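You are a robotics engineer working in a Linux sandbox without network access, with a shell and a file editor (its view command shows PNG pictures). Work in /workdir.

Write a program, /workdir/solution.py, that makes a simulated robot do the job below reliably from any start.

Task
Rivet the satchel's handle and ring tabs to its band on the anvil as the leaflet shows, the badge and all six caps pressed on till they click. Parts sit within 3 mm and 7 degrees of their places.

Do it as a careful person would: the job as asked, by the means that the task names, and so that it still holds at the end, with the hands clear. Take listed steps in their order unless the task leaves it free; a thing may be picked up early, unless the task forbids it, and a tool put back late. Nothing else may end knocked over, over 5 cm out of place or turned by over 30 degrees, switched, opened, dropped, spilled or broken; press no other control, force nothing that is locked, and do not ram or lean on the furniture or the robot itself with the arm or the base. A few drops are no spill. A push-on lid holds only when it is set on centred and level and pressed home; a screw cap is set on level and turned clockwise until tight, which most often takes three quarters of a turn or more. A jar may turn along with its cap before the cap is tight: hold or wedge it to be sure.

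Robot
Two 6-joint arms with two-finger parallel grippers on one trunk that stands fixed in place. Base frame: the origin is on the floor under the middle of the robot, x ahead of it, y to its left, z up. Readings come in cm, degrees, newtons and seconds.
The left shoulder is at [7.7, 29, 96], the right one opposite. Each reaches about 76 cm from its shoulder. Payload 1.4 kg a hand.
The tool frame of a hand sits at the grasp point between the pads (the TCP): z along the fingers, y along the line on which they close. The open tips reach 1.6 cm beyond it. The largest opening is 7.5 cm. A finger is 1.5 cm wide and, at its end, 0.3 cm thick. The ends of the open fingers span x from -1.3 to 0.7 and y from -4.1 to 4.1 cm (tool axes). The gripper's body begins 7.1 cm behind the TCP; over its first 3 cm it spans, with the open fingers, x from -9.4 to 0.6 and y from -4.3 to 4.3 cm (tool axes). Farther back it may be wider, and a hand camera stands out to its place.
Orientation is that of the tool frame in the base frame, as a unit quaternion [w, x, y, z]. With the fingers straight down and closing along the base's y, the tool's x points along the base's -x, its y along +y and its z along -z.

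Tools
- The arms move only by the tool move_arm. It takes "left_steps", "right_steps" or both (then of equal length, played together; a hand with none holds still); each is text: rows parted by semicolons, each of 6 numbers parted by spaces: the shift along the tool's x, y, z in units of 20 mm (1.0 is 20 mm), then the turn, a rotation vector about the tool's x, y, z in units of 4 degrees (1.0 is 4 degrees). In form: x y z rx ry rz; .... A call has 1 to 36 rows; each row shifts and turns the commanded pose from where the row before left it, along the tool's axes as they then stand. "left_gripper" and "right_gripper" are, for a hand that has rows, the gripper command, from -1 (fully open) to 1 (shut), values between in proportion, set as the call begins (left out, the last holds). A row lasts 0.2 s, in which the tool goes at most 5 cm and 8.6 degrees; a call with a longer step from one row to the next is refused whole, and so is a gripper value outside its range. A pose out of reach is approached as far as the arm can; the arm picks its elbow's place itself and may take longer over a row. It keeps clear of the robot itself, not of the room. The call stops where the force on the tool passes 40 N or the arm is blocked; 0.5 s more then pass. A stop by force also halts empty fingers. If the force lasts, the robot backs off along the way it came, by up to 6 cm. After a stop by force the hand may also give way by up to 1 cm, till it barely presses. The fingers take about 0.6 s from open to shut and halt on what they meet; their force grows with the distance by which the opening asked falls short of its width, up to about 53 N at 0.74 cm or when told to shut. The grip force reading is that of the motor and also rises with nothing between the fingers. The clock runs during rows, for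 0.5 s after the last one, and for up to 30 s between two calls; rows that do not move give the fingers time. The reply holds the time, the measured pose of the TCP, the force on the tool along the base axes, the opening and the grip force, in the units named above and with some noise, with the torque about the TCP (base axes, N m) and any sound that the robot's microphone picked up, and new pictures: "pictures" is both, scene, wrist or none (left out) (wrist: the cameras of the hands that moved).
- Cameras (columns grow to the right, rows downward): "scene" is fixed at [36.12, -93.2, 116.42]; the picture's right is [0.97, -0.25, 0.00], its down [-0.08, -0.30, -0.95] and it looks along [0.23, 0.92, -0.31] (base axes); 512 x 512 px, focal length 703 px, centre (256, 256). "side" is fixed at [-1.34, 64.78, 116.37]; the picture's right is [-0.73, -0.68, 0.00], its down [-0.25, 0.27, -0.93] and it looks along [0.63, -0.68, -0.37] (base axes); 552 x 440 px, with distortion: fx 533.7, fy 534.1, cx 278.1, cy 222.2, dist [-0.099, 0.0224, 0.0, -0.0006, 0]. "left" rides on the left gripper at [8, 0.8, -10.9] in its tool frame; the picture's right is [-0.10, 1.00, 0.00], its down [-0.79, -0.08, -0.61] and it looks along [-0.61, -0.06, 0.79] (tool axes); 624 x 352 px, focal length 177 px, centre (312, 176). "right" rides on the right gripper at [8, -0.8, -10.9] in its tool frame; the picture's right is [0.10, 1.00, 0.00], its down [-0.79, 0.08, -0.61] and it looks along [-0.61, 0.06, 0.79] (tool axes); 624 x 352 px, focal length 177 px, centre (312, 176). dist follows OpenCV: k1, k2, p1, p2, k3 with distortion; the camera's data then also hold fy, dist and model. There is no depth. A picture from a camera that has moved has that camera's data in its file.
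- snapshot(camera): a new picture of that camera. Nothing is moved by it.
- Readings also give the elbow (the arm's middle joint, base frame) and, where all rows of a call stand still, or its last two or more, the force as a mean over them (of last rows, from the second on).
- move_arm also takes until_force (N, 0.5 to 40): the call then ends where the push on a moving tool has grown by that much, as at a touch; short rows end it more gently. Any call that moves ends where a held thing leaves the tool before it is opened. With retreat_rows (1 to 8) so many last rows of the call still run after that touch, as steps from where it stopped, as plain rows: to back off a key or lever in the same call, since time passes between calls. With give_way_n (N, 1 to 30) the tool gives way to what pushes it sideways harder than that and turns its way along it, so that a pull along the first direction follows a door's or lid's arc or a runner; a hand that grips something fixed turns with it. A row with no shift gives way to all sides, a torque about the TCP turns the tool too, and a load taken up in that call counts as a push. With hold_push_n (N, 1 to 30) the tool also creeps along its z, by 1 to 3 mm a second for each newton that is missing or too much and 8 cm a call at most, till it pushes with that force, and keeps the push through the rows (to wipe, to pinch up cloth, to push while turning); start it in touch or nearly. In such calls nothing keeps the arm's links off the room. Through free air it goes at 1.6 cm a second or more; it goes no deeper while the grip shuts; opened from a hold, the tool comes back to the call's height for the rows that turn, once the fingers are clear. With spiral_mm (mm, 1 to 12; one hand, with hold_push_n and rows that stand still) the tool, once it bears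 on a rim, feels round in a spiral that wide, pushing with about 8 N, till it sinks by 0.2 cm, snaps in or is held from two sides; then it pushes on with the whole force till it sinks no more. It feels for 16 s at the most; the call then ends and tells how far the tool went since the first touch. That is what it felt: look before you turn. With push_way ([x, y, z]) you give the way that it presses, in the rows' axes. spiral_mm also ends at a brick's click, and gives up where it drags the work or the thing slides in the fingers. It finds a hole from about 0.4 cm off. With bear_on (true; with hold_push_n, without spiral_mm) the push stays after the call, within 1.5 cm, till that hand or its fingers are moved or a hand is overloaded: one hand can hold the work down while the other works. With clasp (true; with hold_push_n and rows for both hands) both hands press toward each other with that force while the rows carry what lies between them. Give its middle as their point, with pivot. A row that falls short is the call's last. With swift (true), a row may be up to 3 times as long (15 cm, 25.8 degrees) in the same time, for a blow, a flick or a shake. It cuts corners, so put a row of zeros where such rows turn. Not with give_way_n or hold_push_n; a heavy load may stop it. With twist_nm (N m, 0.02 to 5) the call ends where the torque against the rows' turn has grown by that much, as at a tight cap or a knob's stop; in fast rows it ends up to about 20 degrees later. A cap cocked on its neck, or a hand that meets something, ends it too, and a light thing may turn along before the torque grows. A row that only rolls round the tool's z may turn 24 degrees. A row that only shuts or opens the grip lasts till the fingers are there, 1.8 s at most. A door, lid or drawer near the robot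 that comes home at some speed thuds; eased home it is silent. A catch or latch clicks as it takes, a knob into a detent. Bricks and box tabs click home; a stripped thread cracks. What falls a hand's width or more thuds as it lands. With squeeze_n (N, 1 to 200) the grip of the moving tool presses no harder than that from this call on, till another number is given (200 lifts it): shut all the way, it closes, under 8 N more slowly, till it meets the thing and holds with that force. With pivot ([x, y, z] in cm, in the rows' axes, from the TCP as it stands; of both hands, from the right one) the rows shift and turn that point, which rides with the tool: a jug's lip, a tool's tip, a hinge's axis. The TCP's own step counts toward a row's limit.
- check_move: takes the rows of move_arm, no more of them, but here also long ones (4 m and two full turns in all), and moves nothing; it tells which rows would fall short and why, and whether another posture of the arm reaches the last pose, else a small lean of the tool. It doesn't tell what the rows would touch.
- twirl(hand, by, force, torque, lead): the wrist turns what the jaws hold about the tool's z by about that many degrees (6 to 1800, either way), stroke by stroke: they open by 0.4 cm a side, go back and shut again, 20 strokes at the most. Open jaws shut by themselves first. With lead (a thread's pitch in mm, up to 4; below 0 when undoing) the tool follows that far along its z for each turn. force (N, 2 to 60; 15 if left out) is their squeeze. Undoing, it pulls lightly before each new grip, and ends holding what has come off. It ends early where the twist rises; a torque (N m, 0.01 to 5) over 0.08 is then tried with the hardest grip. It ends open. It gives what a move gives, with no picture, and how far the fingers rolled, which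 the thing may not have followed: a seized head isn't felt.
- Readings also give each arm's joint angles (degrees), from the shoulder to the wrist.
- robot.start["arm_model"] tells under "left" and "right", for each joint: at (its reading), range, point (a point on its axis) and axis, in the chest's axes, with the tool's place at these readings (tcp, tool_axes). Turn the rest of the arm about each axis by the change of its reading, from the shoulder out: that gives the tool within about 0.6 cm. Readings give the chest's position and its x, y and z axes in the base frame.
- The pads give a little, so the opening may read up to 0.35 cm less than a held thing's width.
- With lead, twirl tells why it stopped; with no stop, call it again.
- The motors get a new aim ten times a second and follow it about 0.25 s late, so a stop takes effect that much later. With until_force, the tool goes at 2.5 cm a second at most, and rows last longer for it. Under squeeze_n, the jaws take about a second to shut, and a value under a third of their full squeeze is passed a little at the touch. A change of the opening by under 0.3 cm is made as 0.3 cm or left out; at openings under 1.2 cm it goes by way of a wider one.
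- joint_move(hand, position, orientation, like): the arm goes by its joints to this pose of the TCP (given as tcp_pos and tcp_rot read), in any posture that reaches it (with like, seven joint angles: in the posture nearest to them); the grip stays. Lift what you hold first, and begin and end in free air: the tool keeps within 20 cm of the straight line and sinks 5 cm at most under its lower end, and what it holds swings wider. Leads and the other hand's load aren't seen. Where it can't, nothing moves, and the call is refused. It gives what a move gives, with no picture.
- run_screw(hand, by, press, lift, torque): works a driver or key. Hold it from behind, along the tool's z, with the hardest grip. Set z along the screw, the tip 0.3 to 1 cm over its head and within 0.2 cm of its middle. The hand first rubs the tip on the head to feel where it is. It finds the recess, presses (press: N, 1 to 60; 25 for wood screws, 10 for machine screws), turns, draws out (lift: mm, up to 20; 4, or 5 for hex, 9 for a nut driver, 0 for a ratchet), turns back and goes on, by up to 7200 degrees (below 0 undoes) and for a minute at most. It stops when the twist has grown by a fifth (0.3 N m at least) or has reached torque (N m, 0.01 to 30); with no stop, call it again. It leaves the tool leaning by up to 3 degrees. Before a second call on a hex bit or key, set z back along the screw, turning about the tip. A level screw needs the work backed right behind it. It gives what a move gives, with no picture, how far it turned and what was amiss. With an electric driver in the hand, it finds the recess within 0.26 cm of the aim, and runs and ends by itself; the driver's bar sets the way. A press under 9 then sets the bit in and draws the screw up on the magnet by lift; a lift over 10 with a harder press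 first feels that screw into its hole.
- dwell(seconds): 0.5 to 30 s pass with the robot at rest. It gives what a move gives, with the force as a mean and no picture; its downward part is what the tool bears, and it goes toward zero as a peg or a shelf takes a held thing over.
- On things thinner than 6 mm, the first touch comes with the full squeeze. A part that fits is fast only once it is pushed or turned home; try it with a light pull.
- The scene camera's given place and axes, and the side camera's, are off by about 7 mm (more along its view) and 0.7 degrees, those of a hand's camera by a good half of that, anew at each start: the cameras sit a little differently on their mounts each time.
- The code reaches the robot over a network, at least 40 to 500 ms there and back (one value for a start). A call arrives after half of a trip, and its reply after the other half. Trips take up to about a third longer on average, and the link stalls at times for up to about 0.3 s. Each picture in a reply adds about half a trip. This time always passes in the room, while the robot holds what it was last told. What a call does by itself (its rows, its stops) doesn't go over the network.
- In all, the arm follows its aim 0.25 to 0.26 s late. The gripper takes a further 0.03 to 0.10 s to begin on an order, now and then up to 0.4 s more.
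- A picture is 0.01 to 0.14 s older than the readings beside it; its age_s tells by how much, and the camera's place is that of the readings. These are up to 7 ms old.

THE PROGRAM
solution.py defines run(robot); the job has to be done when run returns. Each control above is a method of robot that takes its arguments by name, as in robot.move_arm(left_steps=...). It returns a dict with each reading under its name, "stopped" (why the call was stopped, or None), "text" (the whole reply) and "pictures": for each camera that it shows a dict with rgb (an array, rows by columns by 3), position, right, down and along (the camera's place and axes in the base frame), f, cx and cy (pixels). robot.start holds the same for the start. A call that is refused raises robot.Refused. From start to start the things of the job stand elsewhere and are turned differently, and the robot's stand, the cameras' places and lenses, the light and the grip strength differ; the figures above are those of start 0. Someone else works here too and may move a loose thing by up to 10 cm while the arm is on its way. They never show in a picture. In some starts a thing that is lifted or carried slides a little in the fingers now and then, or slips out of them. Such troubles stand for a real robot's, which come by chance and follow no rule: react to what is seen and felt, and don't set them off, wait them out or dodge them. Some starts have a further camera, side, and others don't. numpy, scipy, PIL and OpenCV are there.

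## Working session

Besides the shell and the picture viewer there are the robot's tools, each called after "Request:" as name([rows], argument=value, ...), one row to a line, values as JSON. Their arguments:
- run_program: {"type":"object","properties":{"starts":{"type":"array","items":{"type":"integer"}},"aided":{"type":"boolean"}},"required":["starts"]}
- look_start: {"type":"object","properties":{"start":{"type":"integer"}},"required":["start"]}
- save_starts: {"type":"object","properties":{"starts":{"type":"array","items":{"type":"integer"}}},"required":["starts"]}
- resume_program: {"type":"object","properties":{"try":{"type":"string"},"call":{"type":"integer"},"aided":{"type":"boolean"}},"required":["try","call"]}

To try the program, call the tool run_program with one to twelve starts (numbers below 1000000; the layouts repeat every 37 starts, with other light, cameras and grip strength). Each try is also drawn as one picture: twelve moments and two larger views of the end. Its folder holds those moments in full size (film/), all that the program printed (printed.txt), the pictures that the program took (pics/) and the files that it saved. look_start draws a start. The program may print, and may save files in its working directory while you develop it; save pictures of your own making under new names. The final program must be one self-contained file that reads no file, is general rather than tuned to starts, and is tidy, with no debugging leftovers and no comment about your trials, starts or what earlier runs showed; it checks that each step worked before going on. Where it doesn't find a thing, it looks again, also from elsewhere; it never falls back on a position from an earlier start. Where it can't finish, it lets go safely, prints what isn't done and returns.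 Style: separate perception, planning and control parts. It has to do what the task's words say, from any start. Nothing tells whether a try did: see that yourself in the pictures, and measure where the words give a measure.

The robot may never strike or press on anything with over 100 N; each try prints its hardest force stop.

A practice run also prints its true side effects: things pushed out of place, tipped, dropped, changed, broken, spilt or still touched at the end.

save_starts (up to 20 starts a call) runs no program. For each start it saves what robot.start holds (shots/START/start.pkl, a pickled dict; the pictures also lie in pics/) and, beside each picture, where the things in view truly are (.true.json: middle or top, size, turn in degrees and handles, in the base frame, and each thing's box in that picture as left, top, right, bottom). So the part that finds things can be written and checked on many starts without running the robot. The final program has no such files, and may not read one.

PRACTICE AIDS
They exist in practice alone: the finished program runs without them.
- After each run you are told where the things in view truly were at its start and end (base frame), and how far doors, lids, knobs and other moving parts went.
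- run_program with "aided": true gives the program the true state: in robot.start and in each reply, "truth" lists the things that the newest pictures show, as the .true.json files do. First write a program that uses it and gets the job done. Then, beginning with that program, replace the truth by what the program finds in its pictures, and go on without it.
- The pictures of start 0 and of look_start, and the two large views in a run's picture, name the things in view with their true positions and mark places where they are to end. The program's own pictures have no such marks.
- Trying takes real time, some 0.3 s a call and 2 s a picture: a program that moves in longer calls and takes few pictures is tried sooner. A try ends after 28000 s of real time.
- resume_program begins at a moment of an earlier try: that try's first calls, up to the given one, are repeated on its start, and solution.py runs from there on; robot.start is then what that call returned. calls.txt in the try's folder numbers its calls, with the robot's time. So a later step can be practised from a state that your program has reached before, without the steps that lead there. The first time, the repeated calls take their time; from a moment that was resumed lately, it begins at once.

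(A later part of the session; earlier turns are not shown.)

```bash
cd /workdir && cat src/10_geometry.py src/20_camera.py src/21_shapes.py src/22_parts.py
```

```text
"""Rivets a satchel's handle and ring tabs to its band on the anvil.

The file has four parts: geometry, perception, planning and control; the job at the end ties
them together. Lengths are in cm, angles in degrees, and poses are 4 x 4 matrices.
"""
import collections
import contextlib
import functools
import heapq
import itertools

import cv2
import numpy as np
from scipy.linalg import block_diag
from scipy.spatial import ConvexHull
from scipy.spatial.transform import Rotation


class Trouble(Exception):
    """A step did not work, but may when it is tried again."""


# =============================================================================================
# Geometry
# =============================================================================================

X, Y, Z = np.eye(3)


def norm(v):
    return np.linalg.norm(v, axis=-1)


def dot(a, b):
    return np.sum(a * b, -1)


def unit(v):
    return v / np.maximum(norm(v), 1e-12)[..., None]


def wrap(angle, period=360.0):
    return (angle + period / 2) % period - period / 2


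def heading(v):
    return np.degrees(np.arctan2(v[1], v[0]))


def angle_between(a, b):
    return np.degrees(np.arctan2(norm(np.cross(a, b)), np.dot(a, b)))


def pose(place=(0, 0, 0), turn=(0, 0, 0)):
    """The pose with this origin and this rotation vector."""
    matrix = np.eye(4)
    matrix[:3, :3] = cv2.Rodrigues(np.radians(np.asarray(turn, float)))[0]
    matrix[:3, 3] = place
    return matrix


def frame(place, x, y, z):
    matrix = np.eye(4)
    matrix[:3] = np.column_stack([x, y, z, place])
    return matrix


def inverse(matrix):
    result = np.eye(4)
    result[:3, :3] = matrix[:3, :3].T
    result[:3, 3] = -matrix[:3, 3] @ matrix[:3, :3]
    return result


def apply(matrix, points):
    return np.asarray(points) @ matrix[:3, :3].T + matrix[:3, 3]


def turn_of(matrix):
    return Rotation.from_matrix(matrix[..., :3, :3]).as_rotvec(degrees=True)


def tilt_of(matrix):
    return angle_between(matrix[:3, 2], Z)


def shifted(matrix, shift):
    return pose(shift) @ matrix


def nudged(matrix, twist):
    """The pose shifted by twist[:3] and turned about its own origin by twist[3:], in outer axes."""
    result = pose(turn=twist[3:]) @ matrix
    result[:3, 3] = matrix[:3, 3] + twist[:3]
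    return result


def twist_between(start, end):
    """The twist that nudges start to end."""
    return np.r_[end[:3, 3] - start[:3, 3], turn_of(end @ inverse(start))]


def levelled(matrix, like):
    """The pose with the height and the tilt of another."""
    return nudged(like, twist_between(like, matrix) * [1, 1, 0, 0, 0, 1])


def pointing(place, yaw, tilt=0.0, lean=0.0):
    """A tool pose with the fingers down, tilted towards the heading yaw and leaning sideways."""
    return pose(place, yaw * Z) @ pose(turn=-lean * X) @ pose(turn=(180 - tilt) * Y)


class Kinematics:
    """The joints of one arm, as its readings describe them."""

    LIMITS = np.array([[-148, 173], [-88, 118], [14, 175], [-88, 88], [2, 178], [-118, 118]])
    SHOULDER, UPPER_ARM, FOREARM, WRIST, FLANGE = 2.0, 26.4, (24.5, 6.0), 7.4, (4.4, 16.63)
    LEDGE = (9.5, -10.3)  # the x and z of its edge, from the arm's base

    def __init__(self, hand, chest):
        self.sign = 1 if hand == "right" else -1
        self.base = np.asarray(chest) + [6.0, -30.0 * self.sign, 0]

    def chain(self, joints):
        """The tool's pose, and each joint's axis and a point on it."""
        links = [((0, 0, 0), self.sign * Z, 0), (self.SHOULDER * X, Y, 0),
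                 (self.UPPER_ARM * Z, Y, 90), ((self.FOREARM[0], 0, self.FOREARM[1]), Y, 90),
                 (-self.WRIST * Z, -self.sign * X, 90), ((0, 0, 0), -self.sign * Z, 0)]
        link, axes, points = pose(self.base), [], []
        for (offset, axis, zero), angle in zip(links, joints):
            link = link @ pose(offset, axis * (angle - zero))
            axes.append(link[:3, :3] @ axis)
            points.append(link[:3, 3])
        tool = link @ pose((-self.FLANGE[0], 0, -self.FLANGE[1]), 180 * Y)
        return tool, np.array(axes), np.array(points)

    def tool(self, joints):
        return self.chain(joints)[0]

    def joints(self, tool):
        """The joint angles for one or many tool poses; with the arm stretched out if too far."""
        x, _, z, place = np.moveaxis(tool[..., :3, :], -1, 0)
        wrist = place - self.FLANGE[0] * x - self.FLANGE[1] * z - self.base
        swing = np.arctan2(wrist[..., 1], wrist[..., 0])
        out = np.stack([np.cos(swing), np.sin(swing), 0 * swing], -1)
        pitch = np.arctan2(dot(z, out), z[..., 2]) % (2 * np.pi)
        lean = np.arcsin(np.clip(z[..., 1] * out[..., 0] - z[..., 0] * out[..., 1], -1, 1))
        back = np.cos(pitch)[..., None] * out - np.sin(pitch)[..., None] * Z
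        roll = np.arctan2(dot(np.cross(back, x), z), dot(back, x))
        u = dot(wrist, out) - self.SHOULDER - self.WRIST * np.sin(pitch)
        v = wrist[..., 2] - self.WRIST * np.cos(pitch)
        a, b = self.UPPER_ARM, np.hypot(*self.FOREARM)
        bend = np.arccos(np.clip((u * u + v * v - a * a - b * b) / (2 * a * b), -1, 1))
        lift = np.arctan2(u, v) - np.arctan2(b * np.sin(bend), a + b * np.cos(bend))
        elbow = bend + np.arctan2(self.FOREARM[1], self.FOREARM[0])
        return np.degrees(np.stack([self.sign * swing, lift, elbow, pitch - lift - elbow,
                                    np.pi / 2 - self.sign * lean, self.sign * roll], -1))

    def margins(self, joints):
        """How far each joint is from its limits."""
        return np.minimum(joints - self.LIMITS[:, 0], self.LIMITS[:, 1] - joints)

    def trunk_gap(self, tool):
        """How far the camera, the gripper and the fingers are from the ledge at the trunk's front."""
        balls = np.array([(8.8, -0.8 * self.sign, -12.2, 1), (-4.2, 0, -8.3, 1), (-1, 0, -1.4, 1)])
        beyond = balls @ tool[..., [0, 2], :].swapaxes(-1, -2) - self.base[[0, 2]] - self.LEDGE
        return np.min(norm(np.maximum(beyond, 0)) + np.minimum(beyond.max(-1), 0) - [2, 8.3, 3.6], -1)

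    def loads(self, joints):
        """The torque of the arm's own weight on each joint, in N m."""
        tool, axes, points = self.chain(joints)
        masses = np.array([0, 1.2, 1.0, 0.45, 0.4, 0.7])
        centres = np.array([points[0], points[1:3].mean(0), points[2:4].mean(0), points[3],
                            points[4], points[4] + 7 * tool[:3, 2]])
        beyond = np.triu(np.ones((6, 6))) * masses
        levers = beyond @ centres - beyond.sum(1)[:, None] * points
        return 0.0981 * (axes[:, 1] * levers[:, 0] - axes[:, 0] * levers[:, 1])


# =============================================================================================
# Perception
# =============================================================================================

TABLE = 74.0
FINGER_END = 1.6


class Eye:
    """The camera of one hand, and what is known of how its true pose differs from the read one.

    The differences are joint offsets, the joints' sag under the arm's weight, the camera's seat
    on its mount, and a shift of the whole arm.
    """

    SPREAD = np.r_[0.4, 0.8, 0.7, 2, 1.5, 2.5, 0.04, 0.07, 0.3, 0.5, [0.08] * 3, [0.2] * 3, 1, 0.4, 0.4]
    SAG = np.array([0.06, 0.08, 0.3, 0.7])  # degrees per N m

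    def __init__(self, hand, start):
        self.hand = hand
        self.kinematics = Kinematics(hand, start["chest position"])
        self.grip = inverse(read_camera(start["pictures"][hand])) @ read_tool(start, hand)  # in the camera's axes
        self.errors = np.zeros(len(self.SPREAD))
        self.lash = np.zeros(6)  # how far the joints trail their motors at present
        self.bench, self.white = pose((45, 0, TABLE)), None  # where to take the table's colour, and the last one

    def bend(self, joints):
        """How far the true joint angles are from the read ones."""
        sag = (self.SAG + self.errors[6:10]) * self.kinematics.loads(joints)[1:5]
        return self.errors[:6] + np.r_[0, sag, 0]

    def seat(self):
        return inverse(self.grip) @ pose(self.errors[10:13], self.errors[13:16])

    def camera(self, joints, slack=0):
        """The true camera pose, and how it is nudged by each joint and by each of the errors."""
        tool, axes, points = self.kinematics.chain(joints + self.bend(joints) + slack)
        camera = tool @ self.seat()
        by_joint = np.c_[np.radians(np.cross(axes, camera[:3, 3] - points)), axes].T
        by_sag = by_joint[:, 1:5] * self.kinematics.loads(joints)[1:5]
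        by_errors = np.c_[by_joint, by_sag, np.kron(np.eye(2), camera[:3, :3]), np.eye(6, 3)]
        return shifted(camera, self.errors[16:]), by_joint, by_errors

    def fingers(self, joints):
        """The true pose of the fingers at these joint readings."""
        tool = self.kinematics.tool(joints + self.bend(joints))
        return shifted(tool @ self.seat() @ self.grip, self.errors[16:])

    def joints_for(self, fingers):
        """The joint readings at which the fingers truly have this pose."""
        tool = shifted(fingers, -self.errors[16:]) @ inverse(self.seat() @ self.grip)
        true = self.kinematics.joints(tool)
        return true - self.bend(true - self.errors[:6])


def read_tool(reply, hand):
    turn = Rotation.from_quat(np.roll(reply[hand + "_tcp_rot"], -1))
    return pose(reply[hand + "_tcp_pos"], turn.as_rotvec(degrees=True))


def read_camera(picture):
    axes = np.column_stack([picture["right"], picture["down"], picture["along"]])
    return pose(picture["position"], turn_of(axes))


def hull(points):
    return cv2.convexHull(np.asarray(points, np.float32), returnPoints=False)[:, 0]


def fill(mask, outline, value=1):
    corners = np.round(np.clip(outline, -2000, 2000) * 16).astype(np.int32)
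    cv2.fillConvexPoly(mask, corners[hull(outline)], value, shift=4)


def finger_solids(opening):
    """The two fingers in the tool frame, each as a stack of convex pieces."""
    # height above the tip, x of the slanted edge, y of the inner and of the outer face
    sections = [(0, -0.52, 0.0, 0.27), (2.64, -2.77, 0.07, 0.75), (5, -5.03, 0.27, 1.74),
                (5.8, -9.4, 0.3, 2.1), (8.7, -9.4, 0.3, 2.5)]
    return [np.array([(x, side * (opening / 2 + y), FINGER_END - height)
                      for height, edge, *faces in pair for x in (edge, 0.7) for y in faces])
            for pair in zip(sections, sections[1:]) for side in (-1, 1)]


class View:
    """One picture of a hand camera, white-balanced on the table."""

    SLACK = np.array([0.07, 0.04, 0.06, 0.06, 0.07, 0.07])  # how far the joints may be from the model

    def __init__(self, eye, reply):
        picture = reply["pictures"][eye.hand]
        self.eye = eye
        self.focal = picture["f"]
        self.centre = np.array([picture["cx"], picture["cy"]]) - 0.5
        self.opening = reply[eye.hand + "_grip_width"]
        self.joints = eye.kinematics.joints(read_tool(reply, eye.hand)) + eye.lash
        self.slack = np.zeros(6)
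        self.update()
        self.raw = picture["rgb"]
        self.balance()

    def balance(self):
        self.clear = self.beside_gripper()
        self.white = self.table_colour()

    def update(self):
        self.camera, self.by_slack, self.by_errors = self.eye.camera(self.joints, self.slack)

    @property
    def fingers(self):
        return self.camera @ self.eye.grip

    def pixels(self, seen):
        """The pixels of points given in the camera's axes."""
        return seen[..., :2] / np.maximum(seen[..., 2:], 0.5) * self.focal + self.centre

    def project(self, points):
        return self.pixels(apply(inverse(self.camera), points))

    def rays(self, pixels):
        flat = (np.asarray(pixels) - self.centre) / self.focal
        return np.concatenate([flat, np.ones_like(flat[..., :1])], -1) @ self.camera[:3, :3].T

    def on_level(self, pixels, level):
        """The points at this height that the pixels show."""
        rays = self.rays(pixels)
        depth = (level - self.camera[2, 3]) / np.minimum(rays[..., 2:], -1e-3)
        return self.camera[:3, 3] + rays * depth

    def scale(self, points):
        """Pixels per cm at these points."""
        return self.focal / np.maximum((points - self.camera[:3, 3]) @ self.camera[:3, 2], 0.5)

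    def beside_gripper(self, margin=2):
        mask = np.zeros(self.raw.shape[:2], np.uint8)
        body = np.array(list(itertools.product((-9.4, 0.7), (-4.6, 4.6), (-6.8, -10.0))))
        for solid in finger_solids(self.opening) + [body]:
            fill(mask, self.pixels(apply(self.eye.grip, solid)))
        return 1 - cv2.dilate(mask, np.ones((2 * margin + 1,) * 2, np.uint8))

    def table_colour(self):
        """The commonest greyish colour where the table should be."""
        rows, columns = np.nonzero(self.clear[::4, ::4])
        spots = apply(inverse(self.eye.bench), self.on_level(np.c_[columns, rows] * 4.0, TABLE))
        colours = self.raw[rows * 4, columns * 4].astype(np.float32) + 1
        tint = np.log(colours[:, 2] / colours[:, 0])
        keep = np.all(abs(spots - 5 * Y) < (21, 35, np.inf), 1) & (abs(tint - 0.12) < 0.2) & (colours[:, 1] > 55)
        if keep.sum() < 50:
            return np.full(3, 130, np.float32) if self.eye.white is None else self.eye.white
        self.eye.white = np.median(colours[keep], 0)
        return self.eye.white

    def plain(self):
        """The picture without thin light lines, such as stitches."""
        return cv2.morphologyEx(self.raw, cv2.MORPH_OPEN, cv2.getStructuringElement(cv2.MORPH_ELLIPSE, (5, 5)))

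    def values(self, name, pixels, stitched=False):
        return channel(sample(self.plain if stitched else self.raw, pixels) / self.white, name)

    def shows(self, points):
        return sample(self.clear, self.project(points), cv2.INTER_NEAREST) > 0


def channel(colours, name):
    """White-balanced colours as "rgb", "grey", "red", "gold" or "brass"; the table is 1 or 0.
    Gold tells the metal from leather best, and brass puts its outline most truly."""
    red, green, blue = np.moveaxis(colours, -1, 0)
    if name == "grey":
        return (red + green + blue) / 3
    if name == "red":
        return (red - green) / (red + green + 0.15)
    if name == "gold":
        return 2 * ((green - blue) / (green + blue + 0.15) - 1.2 * channel(colours, "red"))
    if name == "brass":
        return (1.5 * green - 0.5 * red - blue) / (channel(colours, "grey") + 0.25)
    return colours


def sample(image, pixels, method=cv2.INTER_LINEAR):
    """The image's values at pixels of any array shape; zero outside it."""
    flat = np.asarray(pixels, np.float32).reshape(-1, 2)
    padded = np.resize(flat, (len(flat) // 512 + 1, 512, 2)) if len(flat) else np.zeros((1, 1, 2), np.float32)
    values = cv2.remap(image, padded, None, method).reshape(-1, *image.shape[2:])
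    return values[:len(flat)].reshape(np.shape(pixels)[:-1] + image.shape[2:])


class Body:
    """A rigid thing: its shape, its pose, and how far that may be from a first guess."""
< truncated lines 369-501 >
...nd(view)
        eyes = list({other.eye: 0 for other in done})
        pairs = []
        if marks and len(pixels):
            pairs = match_patterns(view.on_level(pixels, TABLE + 0.5), np.array([m.place for m in marks]),
                                   8.0 if known < 2 else 3.0)
        if pairs:
            adjust(sightings + [sight(view, marks[j], pixels[i]) for i, j in pairs], marks, done, eyes, 4.0, 4)
        for pixel in pixels:
            gaps = [norm(view.project(mark.place) - pixel) for mark in marks]
            if not gaps or min(gaps) > 3 + 0.4 * view.scale(view.on_level(pixel, TABLE)):
                marks.append(Body(None, pose(view.on_level(pixel, TABLE + 0.45)), (5, 5, 0.3, 0, 0, 0)))
                gaps.append(0)
            sightings.append(sight(view, marks[np.argmin(gaps)], pixel))
        adjust(sightings, marks, done, eyes, 1.0, 2)
    adjust(sightings, marks, done, eyes, 0.7, 4)
    return marks, sightings


# A look names a channel, whether it is high (1), low (-1) or just different (0) inside an
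# outline, and whether stitches run beside that.
Look = collections.namedtuple("Look", "channel sign stitched", defaults=[False])
LIGHT, DARK, GOLD, RED, ANY = Look("grey", 1), Look("grey", -1), Look("brass", 1), Look("red", 1), Look("rgb", 0)
BROWN, TAN = Look("grey", -1, True), Look("red", 1, True)


class Piece:
    """A convex piece of a shape; one with no look only hides things."""

    def __init__(self, corners, look=None, solid=True):
        self.corners, self.look = np.array(corners, float), look
        self.planes = np.unique(ConvexHull(self.corners).equations.round(6), axis=0) if solid else None

    def crossed(self, origin, points, margin):
        """How far along each sight line (1 is at the point) it enters the piece; inf if never."""
        gap = -(self.planes[:, :3] @ origin + self.planes[:, 3] - margin)
        rate = (points - origin) @ self.planes[:, :3].T
        share = gap / np.where(abs(rate) < 1e-9, 1e-9, rate)
        enter = np.where(rate <= -1e-9, share, 0).max(1)
        return np.where(enter < np.where(rate > -1e-9, share, np.inf).min(1), enter, np.inf)


def prism(outline, *levels):
    return np.vstack([np.c_[outline, np.full(len(outline), level)] for level in levels])


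def circle(radius, x=0.0, y=0.0, count=16):
    angles = np.arange(count) * 2 * np.pi / count
    return np.c_[np.cos(angles), np.sin(angles)] * radius + [x, y]


def rectangle(half_length, half_width, corner=0.0):
    signs = np.array([(1, 1), (-1, 1), (-1, -1), (1, -1)])
    centres = signs * [half_length - corner, half_width - corner]
    return np.vstack([circle(corner, *centre, count=16 if corner else 1) for centre in centres])


def turned(*profile):
    """The corners of a round piece, from (radius, height) pairs."""
    return np.vstack([prism(circle(radius), level) for radius, level in profile])


def outer_frame(view, body):
    return view.fingers @ body.pose if body.holder is view.eye else body.pose


def hidden(view, points, blockers, margin=0.0):
    """Which of the points lie behind one of the bodies."""
    result, origin = np.zeros(len(points), bool), view.camera[:3, 3]
    for blocker in blockers:
        if blocker.holder in (None, view.eye):
            result |= blocker.shape.hides(outer_frame(view, blocker), origin, points, margin)
    return result


def outline_samples(view, body, blockers=(), spacing=2.0):
    """Yields each look with the visible points of its outlines, their pixels and outward normals."""
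    placed = outer_frame(view, body)
    to_camera = inverse(view.camera) @ placed
    origin = inverse(to_camera)[:3, 3]
    margin = 1.0 / view.scale(placed[:3, 3])
    blockers = [blocker for blocker in blockers if blocker is not body]
    for piece in body.shape.pieces:
        seen = apply(to_camera, piece.corners)
        if piece.look is None or seen[:, 2].min() < 1.5:
            continue
        order = hull(view.pixels(seen))
        corners, seen = piece.corners[order], seen[order]
        sides = np.roll(view.pixels(seen), -1, 0) - view.pixels(seen)
        lengths = np.maximum(norm(sides), 1e-6)
        count = int(np.clip(lengths.sum() / spacing, 10, 700))
        run = (np.arange(count) + 0.5) / count * lengths.sum()
        side = np.searchsorted(np.cumsum(lengths), run)
        after = (side + 1) % len(corners)
        share = 1 - (np.cumsum(lengths)[side] - run) / lengths[side]
        share = share * seen[side, 2] / (share * seen[side, 2] + (1 - share) * seen[after, 2])
        points = corners[side] + share[:, None] * (corners[after] - corners[side])
        normals = unit(sides[side])[:, ::-1] * [1, -1]
        pixels = view.pixels(apply(to_camera, points))
        keep = np.all([sample(view.clear, pixels + step * normals, cv2.INTER_NEAREST) for step in (-2, 2)], 0)
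        if piece.look == GOLD and norm(placed[:3, 3] - view.fingers[:3, 3]) < 6:
            hand = Body(gripper(round(view.opening, 1), False), view.fingers)
            beside = (pixels + step * normals for step in (-0.5, 1.8))
            depths = apply(to_camera, points)[:, 2:] + 0.3
            keep = ~np.any([hidden(view, view.camera[:3, 3] + view.rays(spots) * depths, [hand], 0.03)
                            for spots in beside], 0)
        for other in body.shape.solids:
            if other is not piece and keep.any():
                if other.look == piece.look and piece.planes is not None:
                    keep &= np.isinf(other.crossed(origin, points, 0.5 * margin))
                else:
                    keep &= other.crossed(origin, points, -0.02) > 0.995
        if keep.any():
            nearer = points + 0.4 * unit(origin - points)
            keep &= ~hidden(view, apply(placed, nearer), blockers, min(margin, 0.12))
        if keep.any():
            yield piece.look, points[keep], pixels[keep], normals[keep]


def contrast(look, inside, outside):
    """How strongly pairs of samples of a channel show an outline with this look."""
    return np.maximum(look.sign * (inside - outside), 0) if look.sign else norm(inside - outside) / np.sqrt(3)


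def trace(view, body, reach=2.0, blockers=(), noise=0.6):
    """Finds the body's outlines within about reach pixels of where its pose puts them."""
    steps = np.arange(-np.ceil(reach + 2.5), np.ceil(reach + 2.5) + 0.1, 0.5)
    found = [(np.zeros((0, 3)), np.zeros((0, 2)), np.zeros((0, 2)), np.zeros(0))]
    for look, points, pixels, normals in outline_samples(view, body, blockers):
        spots = pixels[:, None] + steps[:, None] * normals[:, None]
        sideways = normals[:, None, ::-1] * [0.7, -0.7]
        profile = sum(view.values(look.channel, spots + k * sideways, look.stitched) for k in (-1, 0, 1)) / 3
        change = contrast(look, profile[:, :-3], profile[:, 3:])
        offsets = (steps[:-3] + steps[3:]) / 2
        peak = np.argmax(change * np.exp(-0.5 * (offsets / reach) ** 2) * (abs(offsets) <= reach + 0.5), 1)
        near = abs(offsets - offsets[peak, None]) <= 1.6
        strength = np.max(change * near, 1) + 1e-6
        weight = np.maximum(change - 0.5 * strength[:, None], 0) * near + 1e-9
        shift = weight @ offsets / weight.sum(1)
        found.append((points, normals, pixels + shift[:, None] * normals,
                      np.where(strength > 0.04, noise * np.hypot(1, 0.08 / strength), np.inf)))
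    return Sighting(view, body, *map(np.concatenate, zip(*found)))


def match_of(sightings):
    """The share of the outlines that was found where the body's pose puts them."""
    return sum(sighting.hits().sum() for sighting in sightings) / max(sum(len(s.points) for s in sightings), 8)


def belies(view, body, blockers, enough):
    """Whether a view should show enough points of the body's outlines, and most are not there."""
    sighting = trace(view, body, 1.5, blockers)
    print('  belies', len(sighting.points), '%.2f' % match_of([sighting]))  #D
    return len(sighting.points) > enough and match_of([sighting]) < 0.4


def least_match(sightings, body):
    """As match_of, but of the outlines that fix the body along its x or its y, whichever do worse."""
    weights = np.vstack([(sighting.linearise()[2][:, :3] @ body.pose[:3, :2]) ** 2 for sighting in sightings])
    hits = np.concatenate([sighting.hits() for sighting in sightings])
    return np.min(hits @ weights / np.maximum(weights.sum(0), 1e-9))


def edge_points(corners, spacing=0.3):
    """Points along the edges of a convex piece."""
    solid = ConvexHull(corners)
    points = [corners[solid.vertices]]
    for face, (triangle, neighbours) in enumerate(zip(solid.simplices, solid.neighbors)):
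        for opposite, other in enumerate(neighbours):
            if face < other and solid.equations[face, :3] @ solid.equations[other, :3] < 0.999:
                start, end = corners[np.delete(triangle, opposite)]
                points.append(np.linspace(start, end, int(norm(end - start) / spacing) + 2)[1:-1])
    points = np.vstack(points)
    return points[np.unique((points / (0.7 * spacing)).round(), axis=0, return_index=True)[1]]


class Shape:
    """The convex pieces of a kind of thing, in its own frame."""

    def __init__(self, name, pieces):
        self.name, self.pieces = name, pieces
        self.solids = [piece for piece in pieces if piece.planes is not None]
        self.corners = np.vstack([piece.corners for piece in pieces])
        self.outermost = self.corners[ConvexHull(self.corners).vertices]
        self.middle = (self.corners.min(0) + self.corners.max(0)) / 2
        self.radius = norm(self.corners - self.middle).max()
        self.edges = np.vstack([edge_points(piece.corners) for piece in self.solids])

    def hides(self, placed, origin, points, margin):
        """Which of the points lie behind the shape at this pose, as seen from the origin."""
        start, ends = apply(inverse(placed), origin), apply(inverse(placed), points)
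        if norm(np.cross(unit(ends - start), self.middle - start)).min() > self.radius + margin:
            return np.zeros(len(points), bool)
        return np.any([piece.crossed(start, ends, margin) < 1 for piece in self.solids], 0)

    def distance(self, points):
        """Roughly how far the nearest of the points is from the shape; below zero inside it."""
        points = points[np.all((points > self.corners.min(0) - 1.5) & (points < self.corners.max(0) + 1.5), 1)]
        return min((points @ piece.planes[:, :3].T + piece.planes[:, 3]).max(1).min(initial=1.5)
                   for piece in self.solids)


def holes(places, radius, level, look):
    return [Piece(prism(circle(radius, x), level), look, solid=False) for x in places]


def tube(path, radii, look):
    """A bent tube along a path in the x-z plane."""
    normals = unit(np.gradient(path, axis=0, edge_order=2)) @ [[0, 0, 1], [-1, 0, 0]]
    rings = [(x, 0, z) + circle(radius, count=12) @ [Y, normal]
             for (x, z), normal, radius in zip(path, normals, radii)]
    return [Piece(np.vstack(pair), look) for pair in zip(rings, rings[1:])]


# The things of the job, each with its origin in the middle of its underside.
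POST_PLACES = np.array([-12.1, -9.6, -7.5, 7.5, 9.6, 12.1])  # along the anvil
ANVIL_PLATE, ANVIL_TOP, BLOCK_TOP, RACK_TOP, STAND_TOP = 0.8, 2.6, 1.2, 2.0, 1.4
DIMPLE_DEPTH, POST_HEAD, POST_LENGTH, PIN_LENGTH = 0.2, 0.15, 1.55, 0.3
STRIP_THICKNESS, BAND_THICKNESS, FOOT_THICKNESS = 0.15, 0.3, 0.35
RING = 1.58  # from a tab's hole, which is its origin, to its ring

ANVIL = Shape("anvil", [
    Piece(prism(rectangle(14.87, 3.19, 0.1), 0, 0.6), DARK),
    Piece(prism(rectangle(14.09, 1.12), 0.6, 2.5)),
    Piece(prism(rectangle(14.09, 1.12, 0.15), 2.5), LIGHT, solid=False),
    *(Piece(prism(circle(0.36, x, y), 0.9), LIGHT, solid=False) for x in (-13.6, 13.6) for y in (-2.2, 2.2))])
BLOCK = Shape("rivet block", [Piece(prism(rectangle(6, 8, 0.2), 0, BLOCK_TOP), RED)])
RACK = Shape("rack", [
    Piece(prism(rectangle(8.9, 6.5), 0, 0.55), RED),
    *(Piece(prism(rectangle(0.45, 6.2) + (x, 0), 0.55, RACK_TOP), ANY) for x in (-5.55, 5.55))])
STAND = Shape("badge stand", [
    Piece(prism(rectangle(2.41, 1.81), 0, 0.37), RED), Piece(prism(rectangle(0.6, 0.5), 0.37, STAND_TOP))])
STRIP = Shape("strip", [
    Piece(prism(rectangle(13.4, 1.39, 0.6), 0, STRIP_THICKNESS), ANY),
    *holes(POST_PLACES, 0.285, STRIP_THICKNESS, ANY)])
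BAND = Shape("band", [
    Piece(prism(rectangle(14.2, 2.03, 1.05), 0, BAND_THICKNESS), TAN),
    *holes(POST_PLACES, 0.28, BAND_THICKNESS, DARK), *holes((-1.1, 1.1), 0.2, BAND_THICKNESS, DARK)])
BADGE = Shape("badge", [
    Piece(np.vstack([prism(circle(1, count=24) * (1.98, 0.89), 0, 0.38), prism(circle(1, count=24) * (1.7, 0.7), 0.55)])),
    Piece(prism(circle(1, count=4) * (1.33, 0.525), 0.56), DARK, solid=False),
    *(Piece(prism(circle(0.12, x, count=6), -PIN_LENGTH, 0)) for x in (-1.1, 1.1))])
POST = Shape("post", [
    Piece(turned((0.53, 0), (0.53, POST_HEAD)), GOLD),
    Piece(turned((0.18, 0.05), (0.18, 1.36), (0.11, POST_LENGTH)), GOLD)])
CAP = Shape("cap", [Piece(turned((0.57, 0), (0.57, 0.65), (0.48, 0.8), (0.3, 0.89), (0.05, 0.93)), GOLD)])
ROUND = (POST, CAP)


def handle_pieces():
    run = np.linspace(-1, 1, 15)
    swell = np.cos(run * np.pi / 2)
    path = np.c_[6.26 * run + 0.49 * np.sin(run * np.pi), 4.46 * swell]
    feet = [Piece(prism(rectangle(2.49, 1.17, 0.6) + (x, 0), 0, FOOT_THICKNESS), BROWN) for x in (-8.09, 8.09)]
    return [*feet, *holes(POST_PLACES[1:5], 0.28, FOOT_THICKNESS, ANY), *tube(path, 0.475 + 0.385 * swell, BROWN)]


def tab_pieces():
    bow = np.radians(np.linspace(0, 180, 9))
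    path = np.vstack([(1.33, 0.41), np.c_[1.33 * np.cos(bow), 1.53 + 1.3 * np.sin(bow)], (-1.33, 0.41)])
    ring = [Piece(apply(pose(RING * X, 90 * Z), piece.corners), GOLD) for piece in tube(path, [0.17] * 11, GOLD)]
    roll = Piece(apply(pose((RING, 0, 0.43), 90 * X), prism(circle(0.43), -1, 1)), BROWN)
    plate = Piece(prism(rectangle(1.26, 1.0, 0.4) + (0.34, 0), 0, FOOT_THICKNESS), BROWN)
    return [plate, *holes([0], 0.28, FOOT_THICKNESS, ANY), roll, *ring]


TALL = HANDLE, TAB = Shape("handle", handle_pieces()), Shape("ring tab", tab_pieces())


@functools.cache
def gripper(opening, with_camera=True):
    """The gripper in the tool frame."""
    body = list(itertools.product((-9.4, 1.0), (-4.6, 4.6), (-7.1, -16)))
    camera = list(itertools.product((7.6, 10.0), (-2.0, 2.0), (-10.4, -13.6)))
    return Shape("gripper", [Piece(corners) for corners in finger_solids(opening) + [body] + [camera] * with_camera])


def filled(hand):
    """A gripper with the room between its fingers counted as part of it."""
    *fingers, body, camera = hand.pieces
    return Shape(hand.name, [Piece(np.vstack([a.corners, b.corners])) for a, b in zip(fingers[::2], fingers[1::2])]
                 + [body, camera])


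LOOKING = 5.0  # the opening of a hand that only looks
LOOKING_HAND = filled(gripper(LOOKING))
```

```bash
cd /workdir && sed -n 185,330p src/20_camera.py
```

```text
    padded = np.resize(flat, (len(flat) // 512 + 1, 512, 2)) if len(flat) else np.zeros((1, 1, 2), np.float32)
    values = cv2.remap(image, padded, None, method).reshape(-1, *image.shape[2:])
    return values[:len(flat)].reshape(np.shape(pixels)[:-1] + image.shape[2:])


class Body:
    """A rigid thing: its shape, its pose, and how far that may be from a first guess."""

    def __init__(self, shape, guess, spread=(0,) * 6):
        self.shape = shape
        self.pose = guess.copy()
        self.holder = None  # the eye of the hand that holds it; the pose is then in the tool frame
        self.berth = None  # where it last stood as a loose part
        self.examined = False
        self.expect(spread)

    def expect(self, spread, about=None):
        """Takes the pose as the guess; the spread is along and round the axes of this frame, if one is given."""
        about = pose(self.place) if about is None else about
        lever = np.radians(np.cross(about[:3, 3] - self.place, np.eye(3)))
        moves = np.kron(np.eye(2), about[:3, :3].T) @ np.block([[np.eye(3), lever], [np.zeros((3, 3)), np.eye(3)]])
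        self.guess, self.weights = self.pose.copy(), moves.T @ np.diag(np.maximum(spread, 1e-4) ** -2.0) @ moves

    @property
    def place(self):
        return self.pose[:3, 3]


class Sighting:
    """Where points of a body were found in a view, each measured along one picture direction;
    the noise of those that were not found is infinite."""

    def __init__(self, view, body, points, directions, pixels, noise):
        self.view, self.body, self.points, self.directions = view, body, points, directions
        self.offsets = np.sum(directions * pixels, 1)
        self.noise = np.broadcast_to(noise, len(points))

    def linearise(self):
        """The misfit in pixels and its slopes by nudges of the camera and of the body."""
        view, body = self.view, self.body
        outer = view.fingers if body.holder is view.eye else np.eye(4)
        world = apply(outer @ body.pose, self.points)
        seen = apply(inverse(view.camera), world)
        misfit = np.sum(self.directions * view.pixels(seen), 1) - self.offsets
        depth = np.maximum(seen[:, 2:], 0.5)
        along = -np.sum(self.directions * seen[:, :2], 1, keepdims=True) / depth
        slope = (np.c_[self.directions, along] * view.focal / depth) @ view.camera[:3, :3].T
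        by_camera = -np.c_[slope, np.radians(np.cross(world - view.camera[:3, 3], slope))]
        slope = slope @ outer[:3, :3]
        by_body = np.c_[slope, np.radians(np.cross(self.points @ body.pose[:3, :3].T, slope))]
        return misfit, by_camera * (body.holder is not view.eye), by_body

    def hits(self):
        """Which of the points were found where the body's pose puts them."""
        return np.isfinite(self.noise) & (abs(self.linearise()[0]) < 1)


def adjust(sightings, bodies=(), views=(), eyes=(), tolerance=1.0, rounds=2):
    """Moves the given bodies, views and eyes to fit the sightings."""
    slots, size = {}, 0
    for item in (*bodies, *views, *eyes):
        width = len(Eye.SPREAD) if item in eyes else 6
        slots[item], size = np.arange(size, size + width), size + width
    prior = block_diag(*(body.weights for body in bodies), *[np.diag(View.SLACK ** -2.0)] * len(views),
                       *[np.diag(Eye.SPREAD ** -2.0)] * len(eyes))
    for _ in range(rounds):
        normal = prior.copy()
        gradient = prior @ np.concatenate([twist_between(b.guess, b.pose) for b in bodies]
                                          + [v.slack for v in views] + [e.errors for e in eyes])
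        for sighting in sightings:
            view = sighting.view
            misfit, by_camera, by_body = sighting.linearise()
            blocks = [(slots[item], slope) for item, slope in (
                (sighting.body, by_body), (view, by_camera @ view.by_slack),
                (view.eye, by_camera @ view.by_errors)) if item in slots]
            if blocks:
                index, slope = np.concatenate([b[0] for b in blocks]), np.hstack([b[1] for b in blocks])
                weight = sighting.noise ** -2.0 / (1 + (misfit / tolerance) ** 2)
                normal[np.ix_(index, index)] += slope.T @ (slope * weight[:, None])
                gradient[index] += slope.T @ (weight * misfit)
        step = -np.linalg.solve(normal, gradient)
        for body in bodies:
            body.pose = nudged(body.pose, step[slots[body]])
        for eye in eyes:
            eye.errors = eye.errors + step[slots[eye]]
        for view in views:
            view.slack = view.slack + step[slots[view]]
            view.update()


def gold_spots(view):
    """The middles of the gold patches that are about as big as a post or a cap."""
    gold = cv2.GaussianBlur(channel(view.raw / view.white, "gold"), (0, 0), 0.9)
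    count, labels, boxes, _ = cv2.connectedComponentsWithStats((gold > 0.14).astype(np.uint8))
    spots = []
    for label in range(1, count):
        left, top, width, height, area = boxes[label]
        if area < 5 or max(width, height) > 60 or min(left, top) < 2:
            continue
        window = np.s_[top - 2:top + height + 2, left - 2:left + width + 2]
        if view.clear[window].shape != (height + 4, width + 4) or not view.clear[window].all():
            continue
        patch = gold[window] * (labels[window] == label)
        weight = np.clip(patch / patch.max() * 2.5 - 0.5, 0, 1)
        rows, columns = np.indices(weight.shape)
        pixel = np.array([np.sum(weight * columns), np.sum(weight * rows)]) / weight.sum()
        pixel += [left - 2, top - 2]
        place = view.on_level(pixel, TABLE + 0.5)
        area = weight.sum() / view.scale(place) ** 2 / norm(view.rays(pixel))
        if patch.max() > 0.2 and 0.35 < area < 2.0 and 12 < place[0] < 82 and abs(place[1]) < 60:
            spots.append(pixel)
    return np.reshape(spots, (-1, 2))


def match_patterns(seen, known, reach):
    """Pairs points of two plane patterns that differ by a small shift, turn and scale."""
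    seen, known = seen[:, 0] + 1j * seen[:, 1], known[:, 0] + 1j * known[:, 1]
    best, pairs = 0, []
    for a, b in zip(*np.nonzero(abs(seen[:, None] - known) < reach)):
        for scale, turn in itertools.product((0.92, 1, 1.08), np.radians(np.linspace(-1.2, 1.2, 7) * reach)):
            gaps = abs(((seen - seen[a]) * scale * np.exp(1j * turn) + known[b])[:, None] - known)
            score = np.exp(-(gaps.min(1) / 1.2) ** 2).sum()
            if score > best:
                best = score
                pairs = [(i, j) for i, j in enumerate(gaps.argmin(1))
                         if gaps[i, j] < 1.5 and gaps[:, j].argmin() == i]
    return pairs if len(pairs) >= 3 else []


def calibrate_on_spots(views):
    """Finds the eyes' errors from how the small gold parts line up between views."""
    def sight(view, body, pixel):
        return Sighting(view, body, np.zeros((2, 3)), np.eye(2), np.array([pixel] * 2), 0.5)

    marks, sightings, done = [], [], []
    for view in views:
        view.update()
        pixels = gold_spots(view)
        known = sum(other.eye is view.eye for other in done)
        done.append(view)
        eyes = list({other.eye: 0 for other in done})
        pairs = []
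        if marks and len(pixels):
            pairs = match_patterns(view.on_level(pixels, TABLE + 0.5), np.array([m.place for m in marks]),
                                   8.0 if known < 2 else 3.0)
        if pairs:
```

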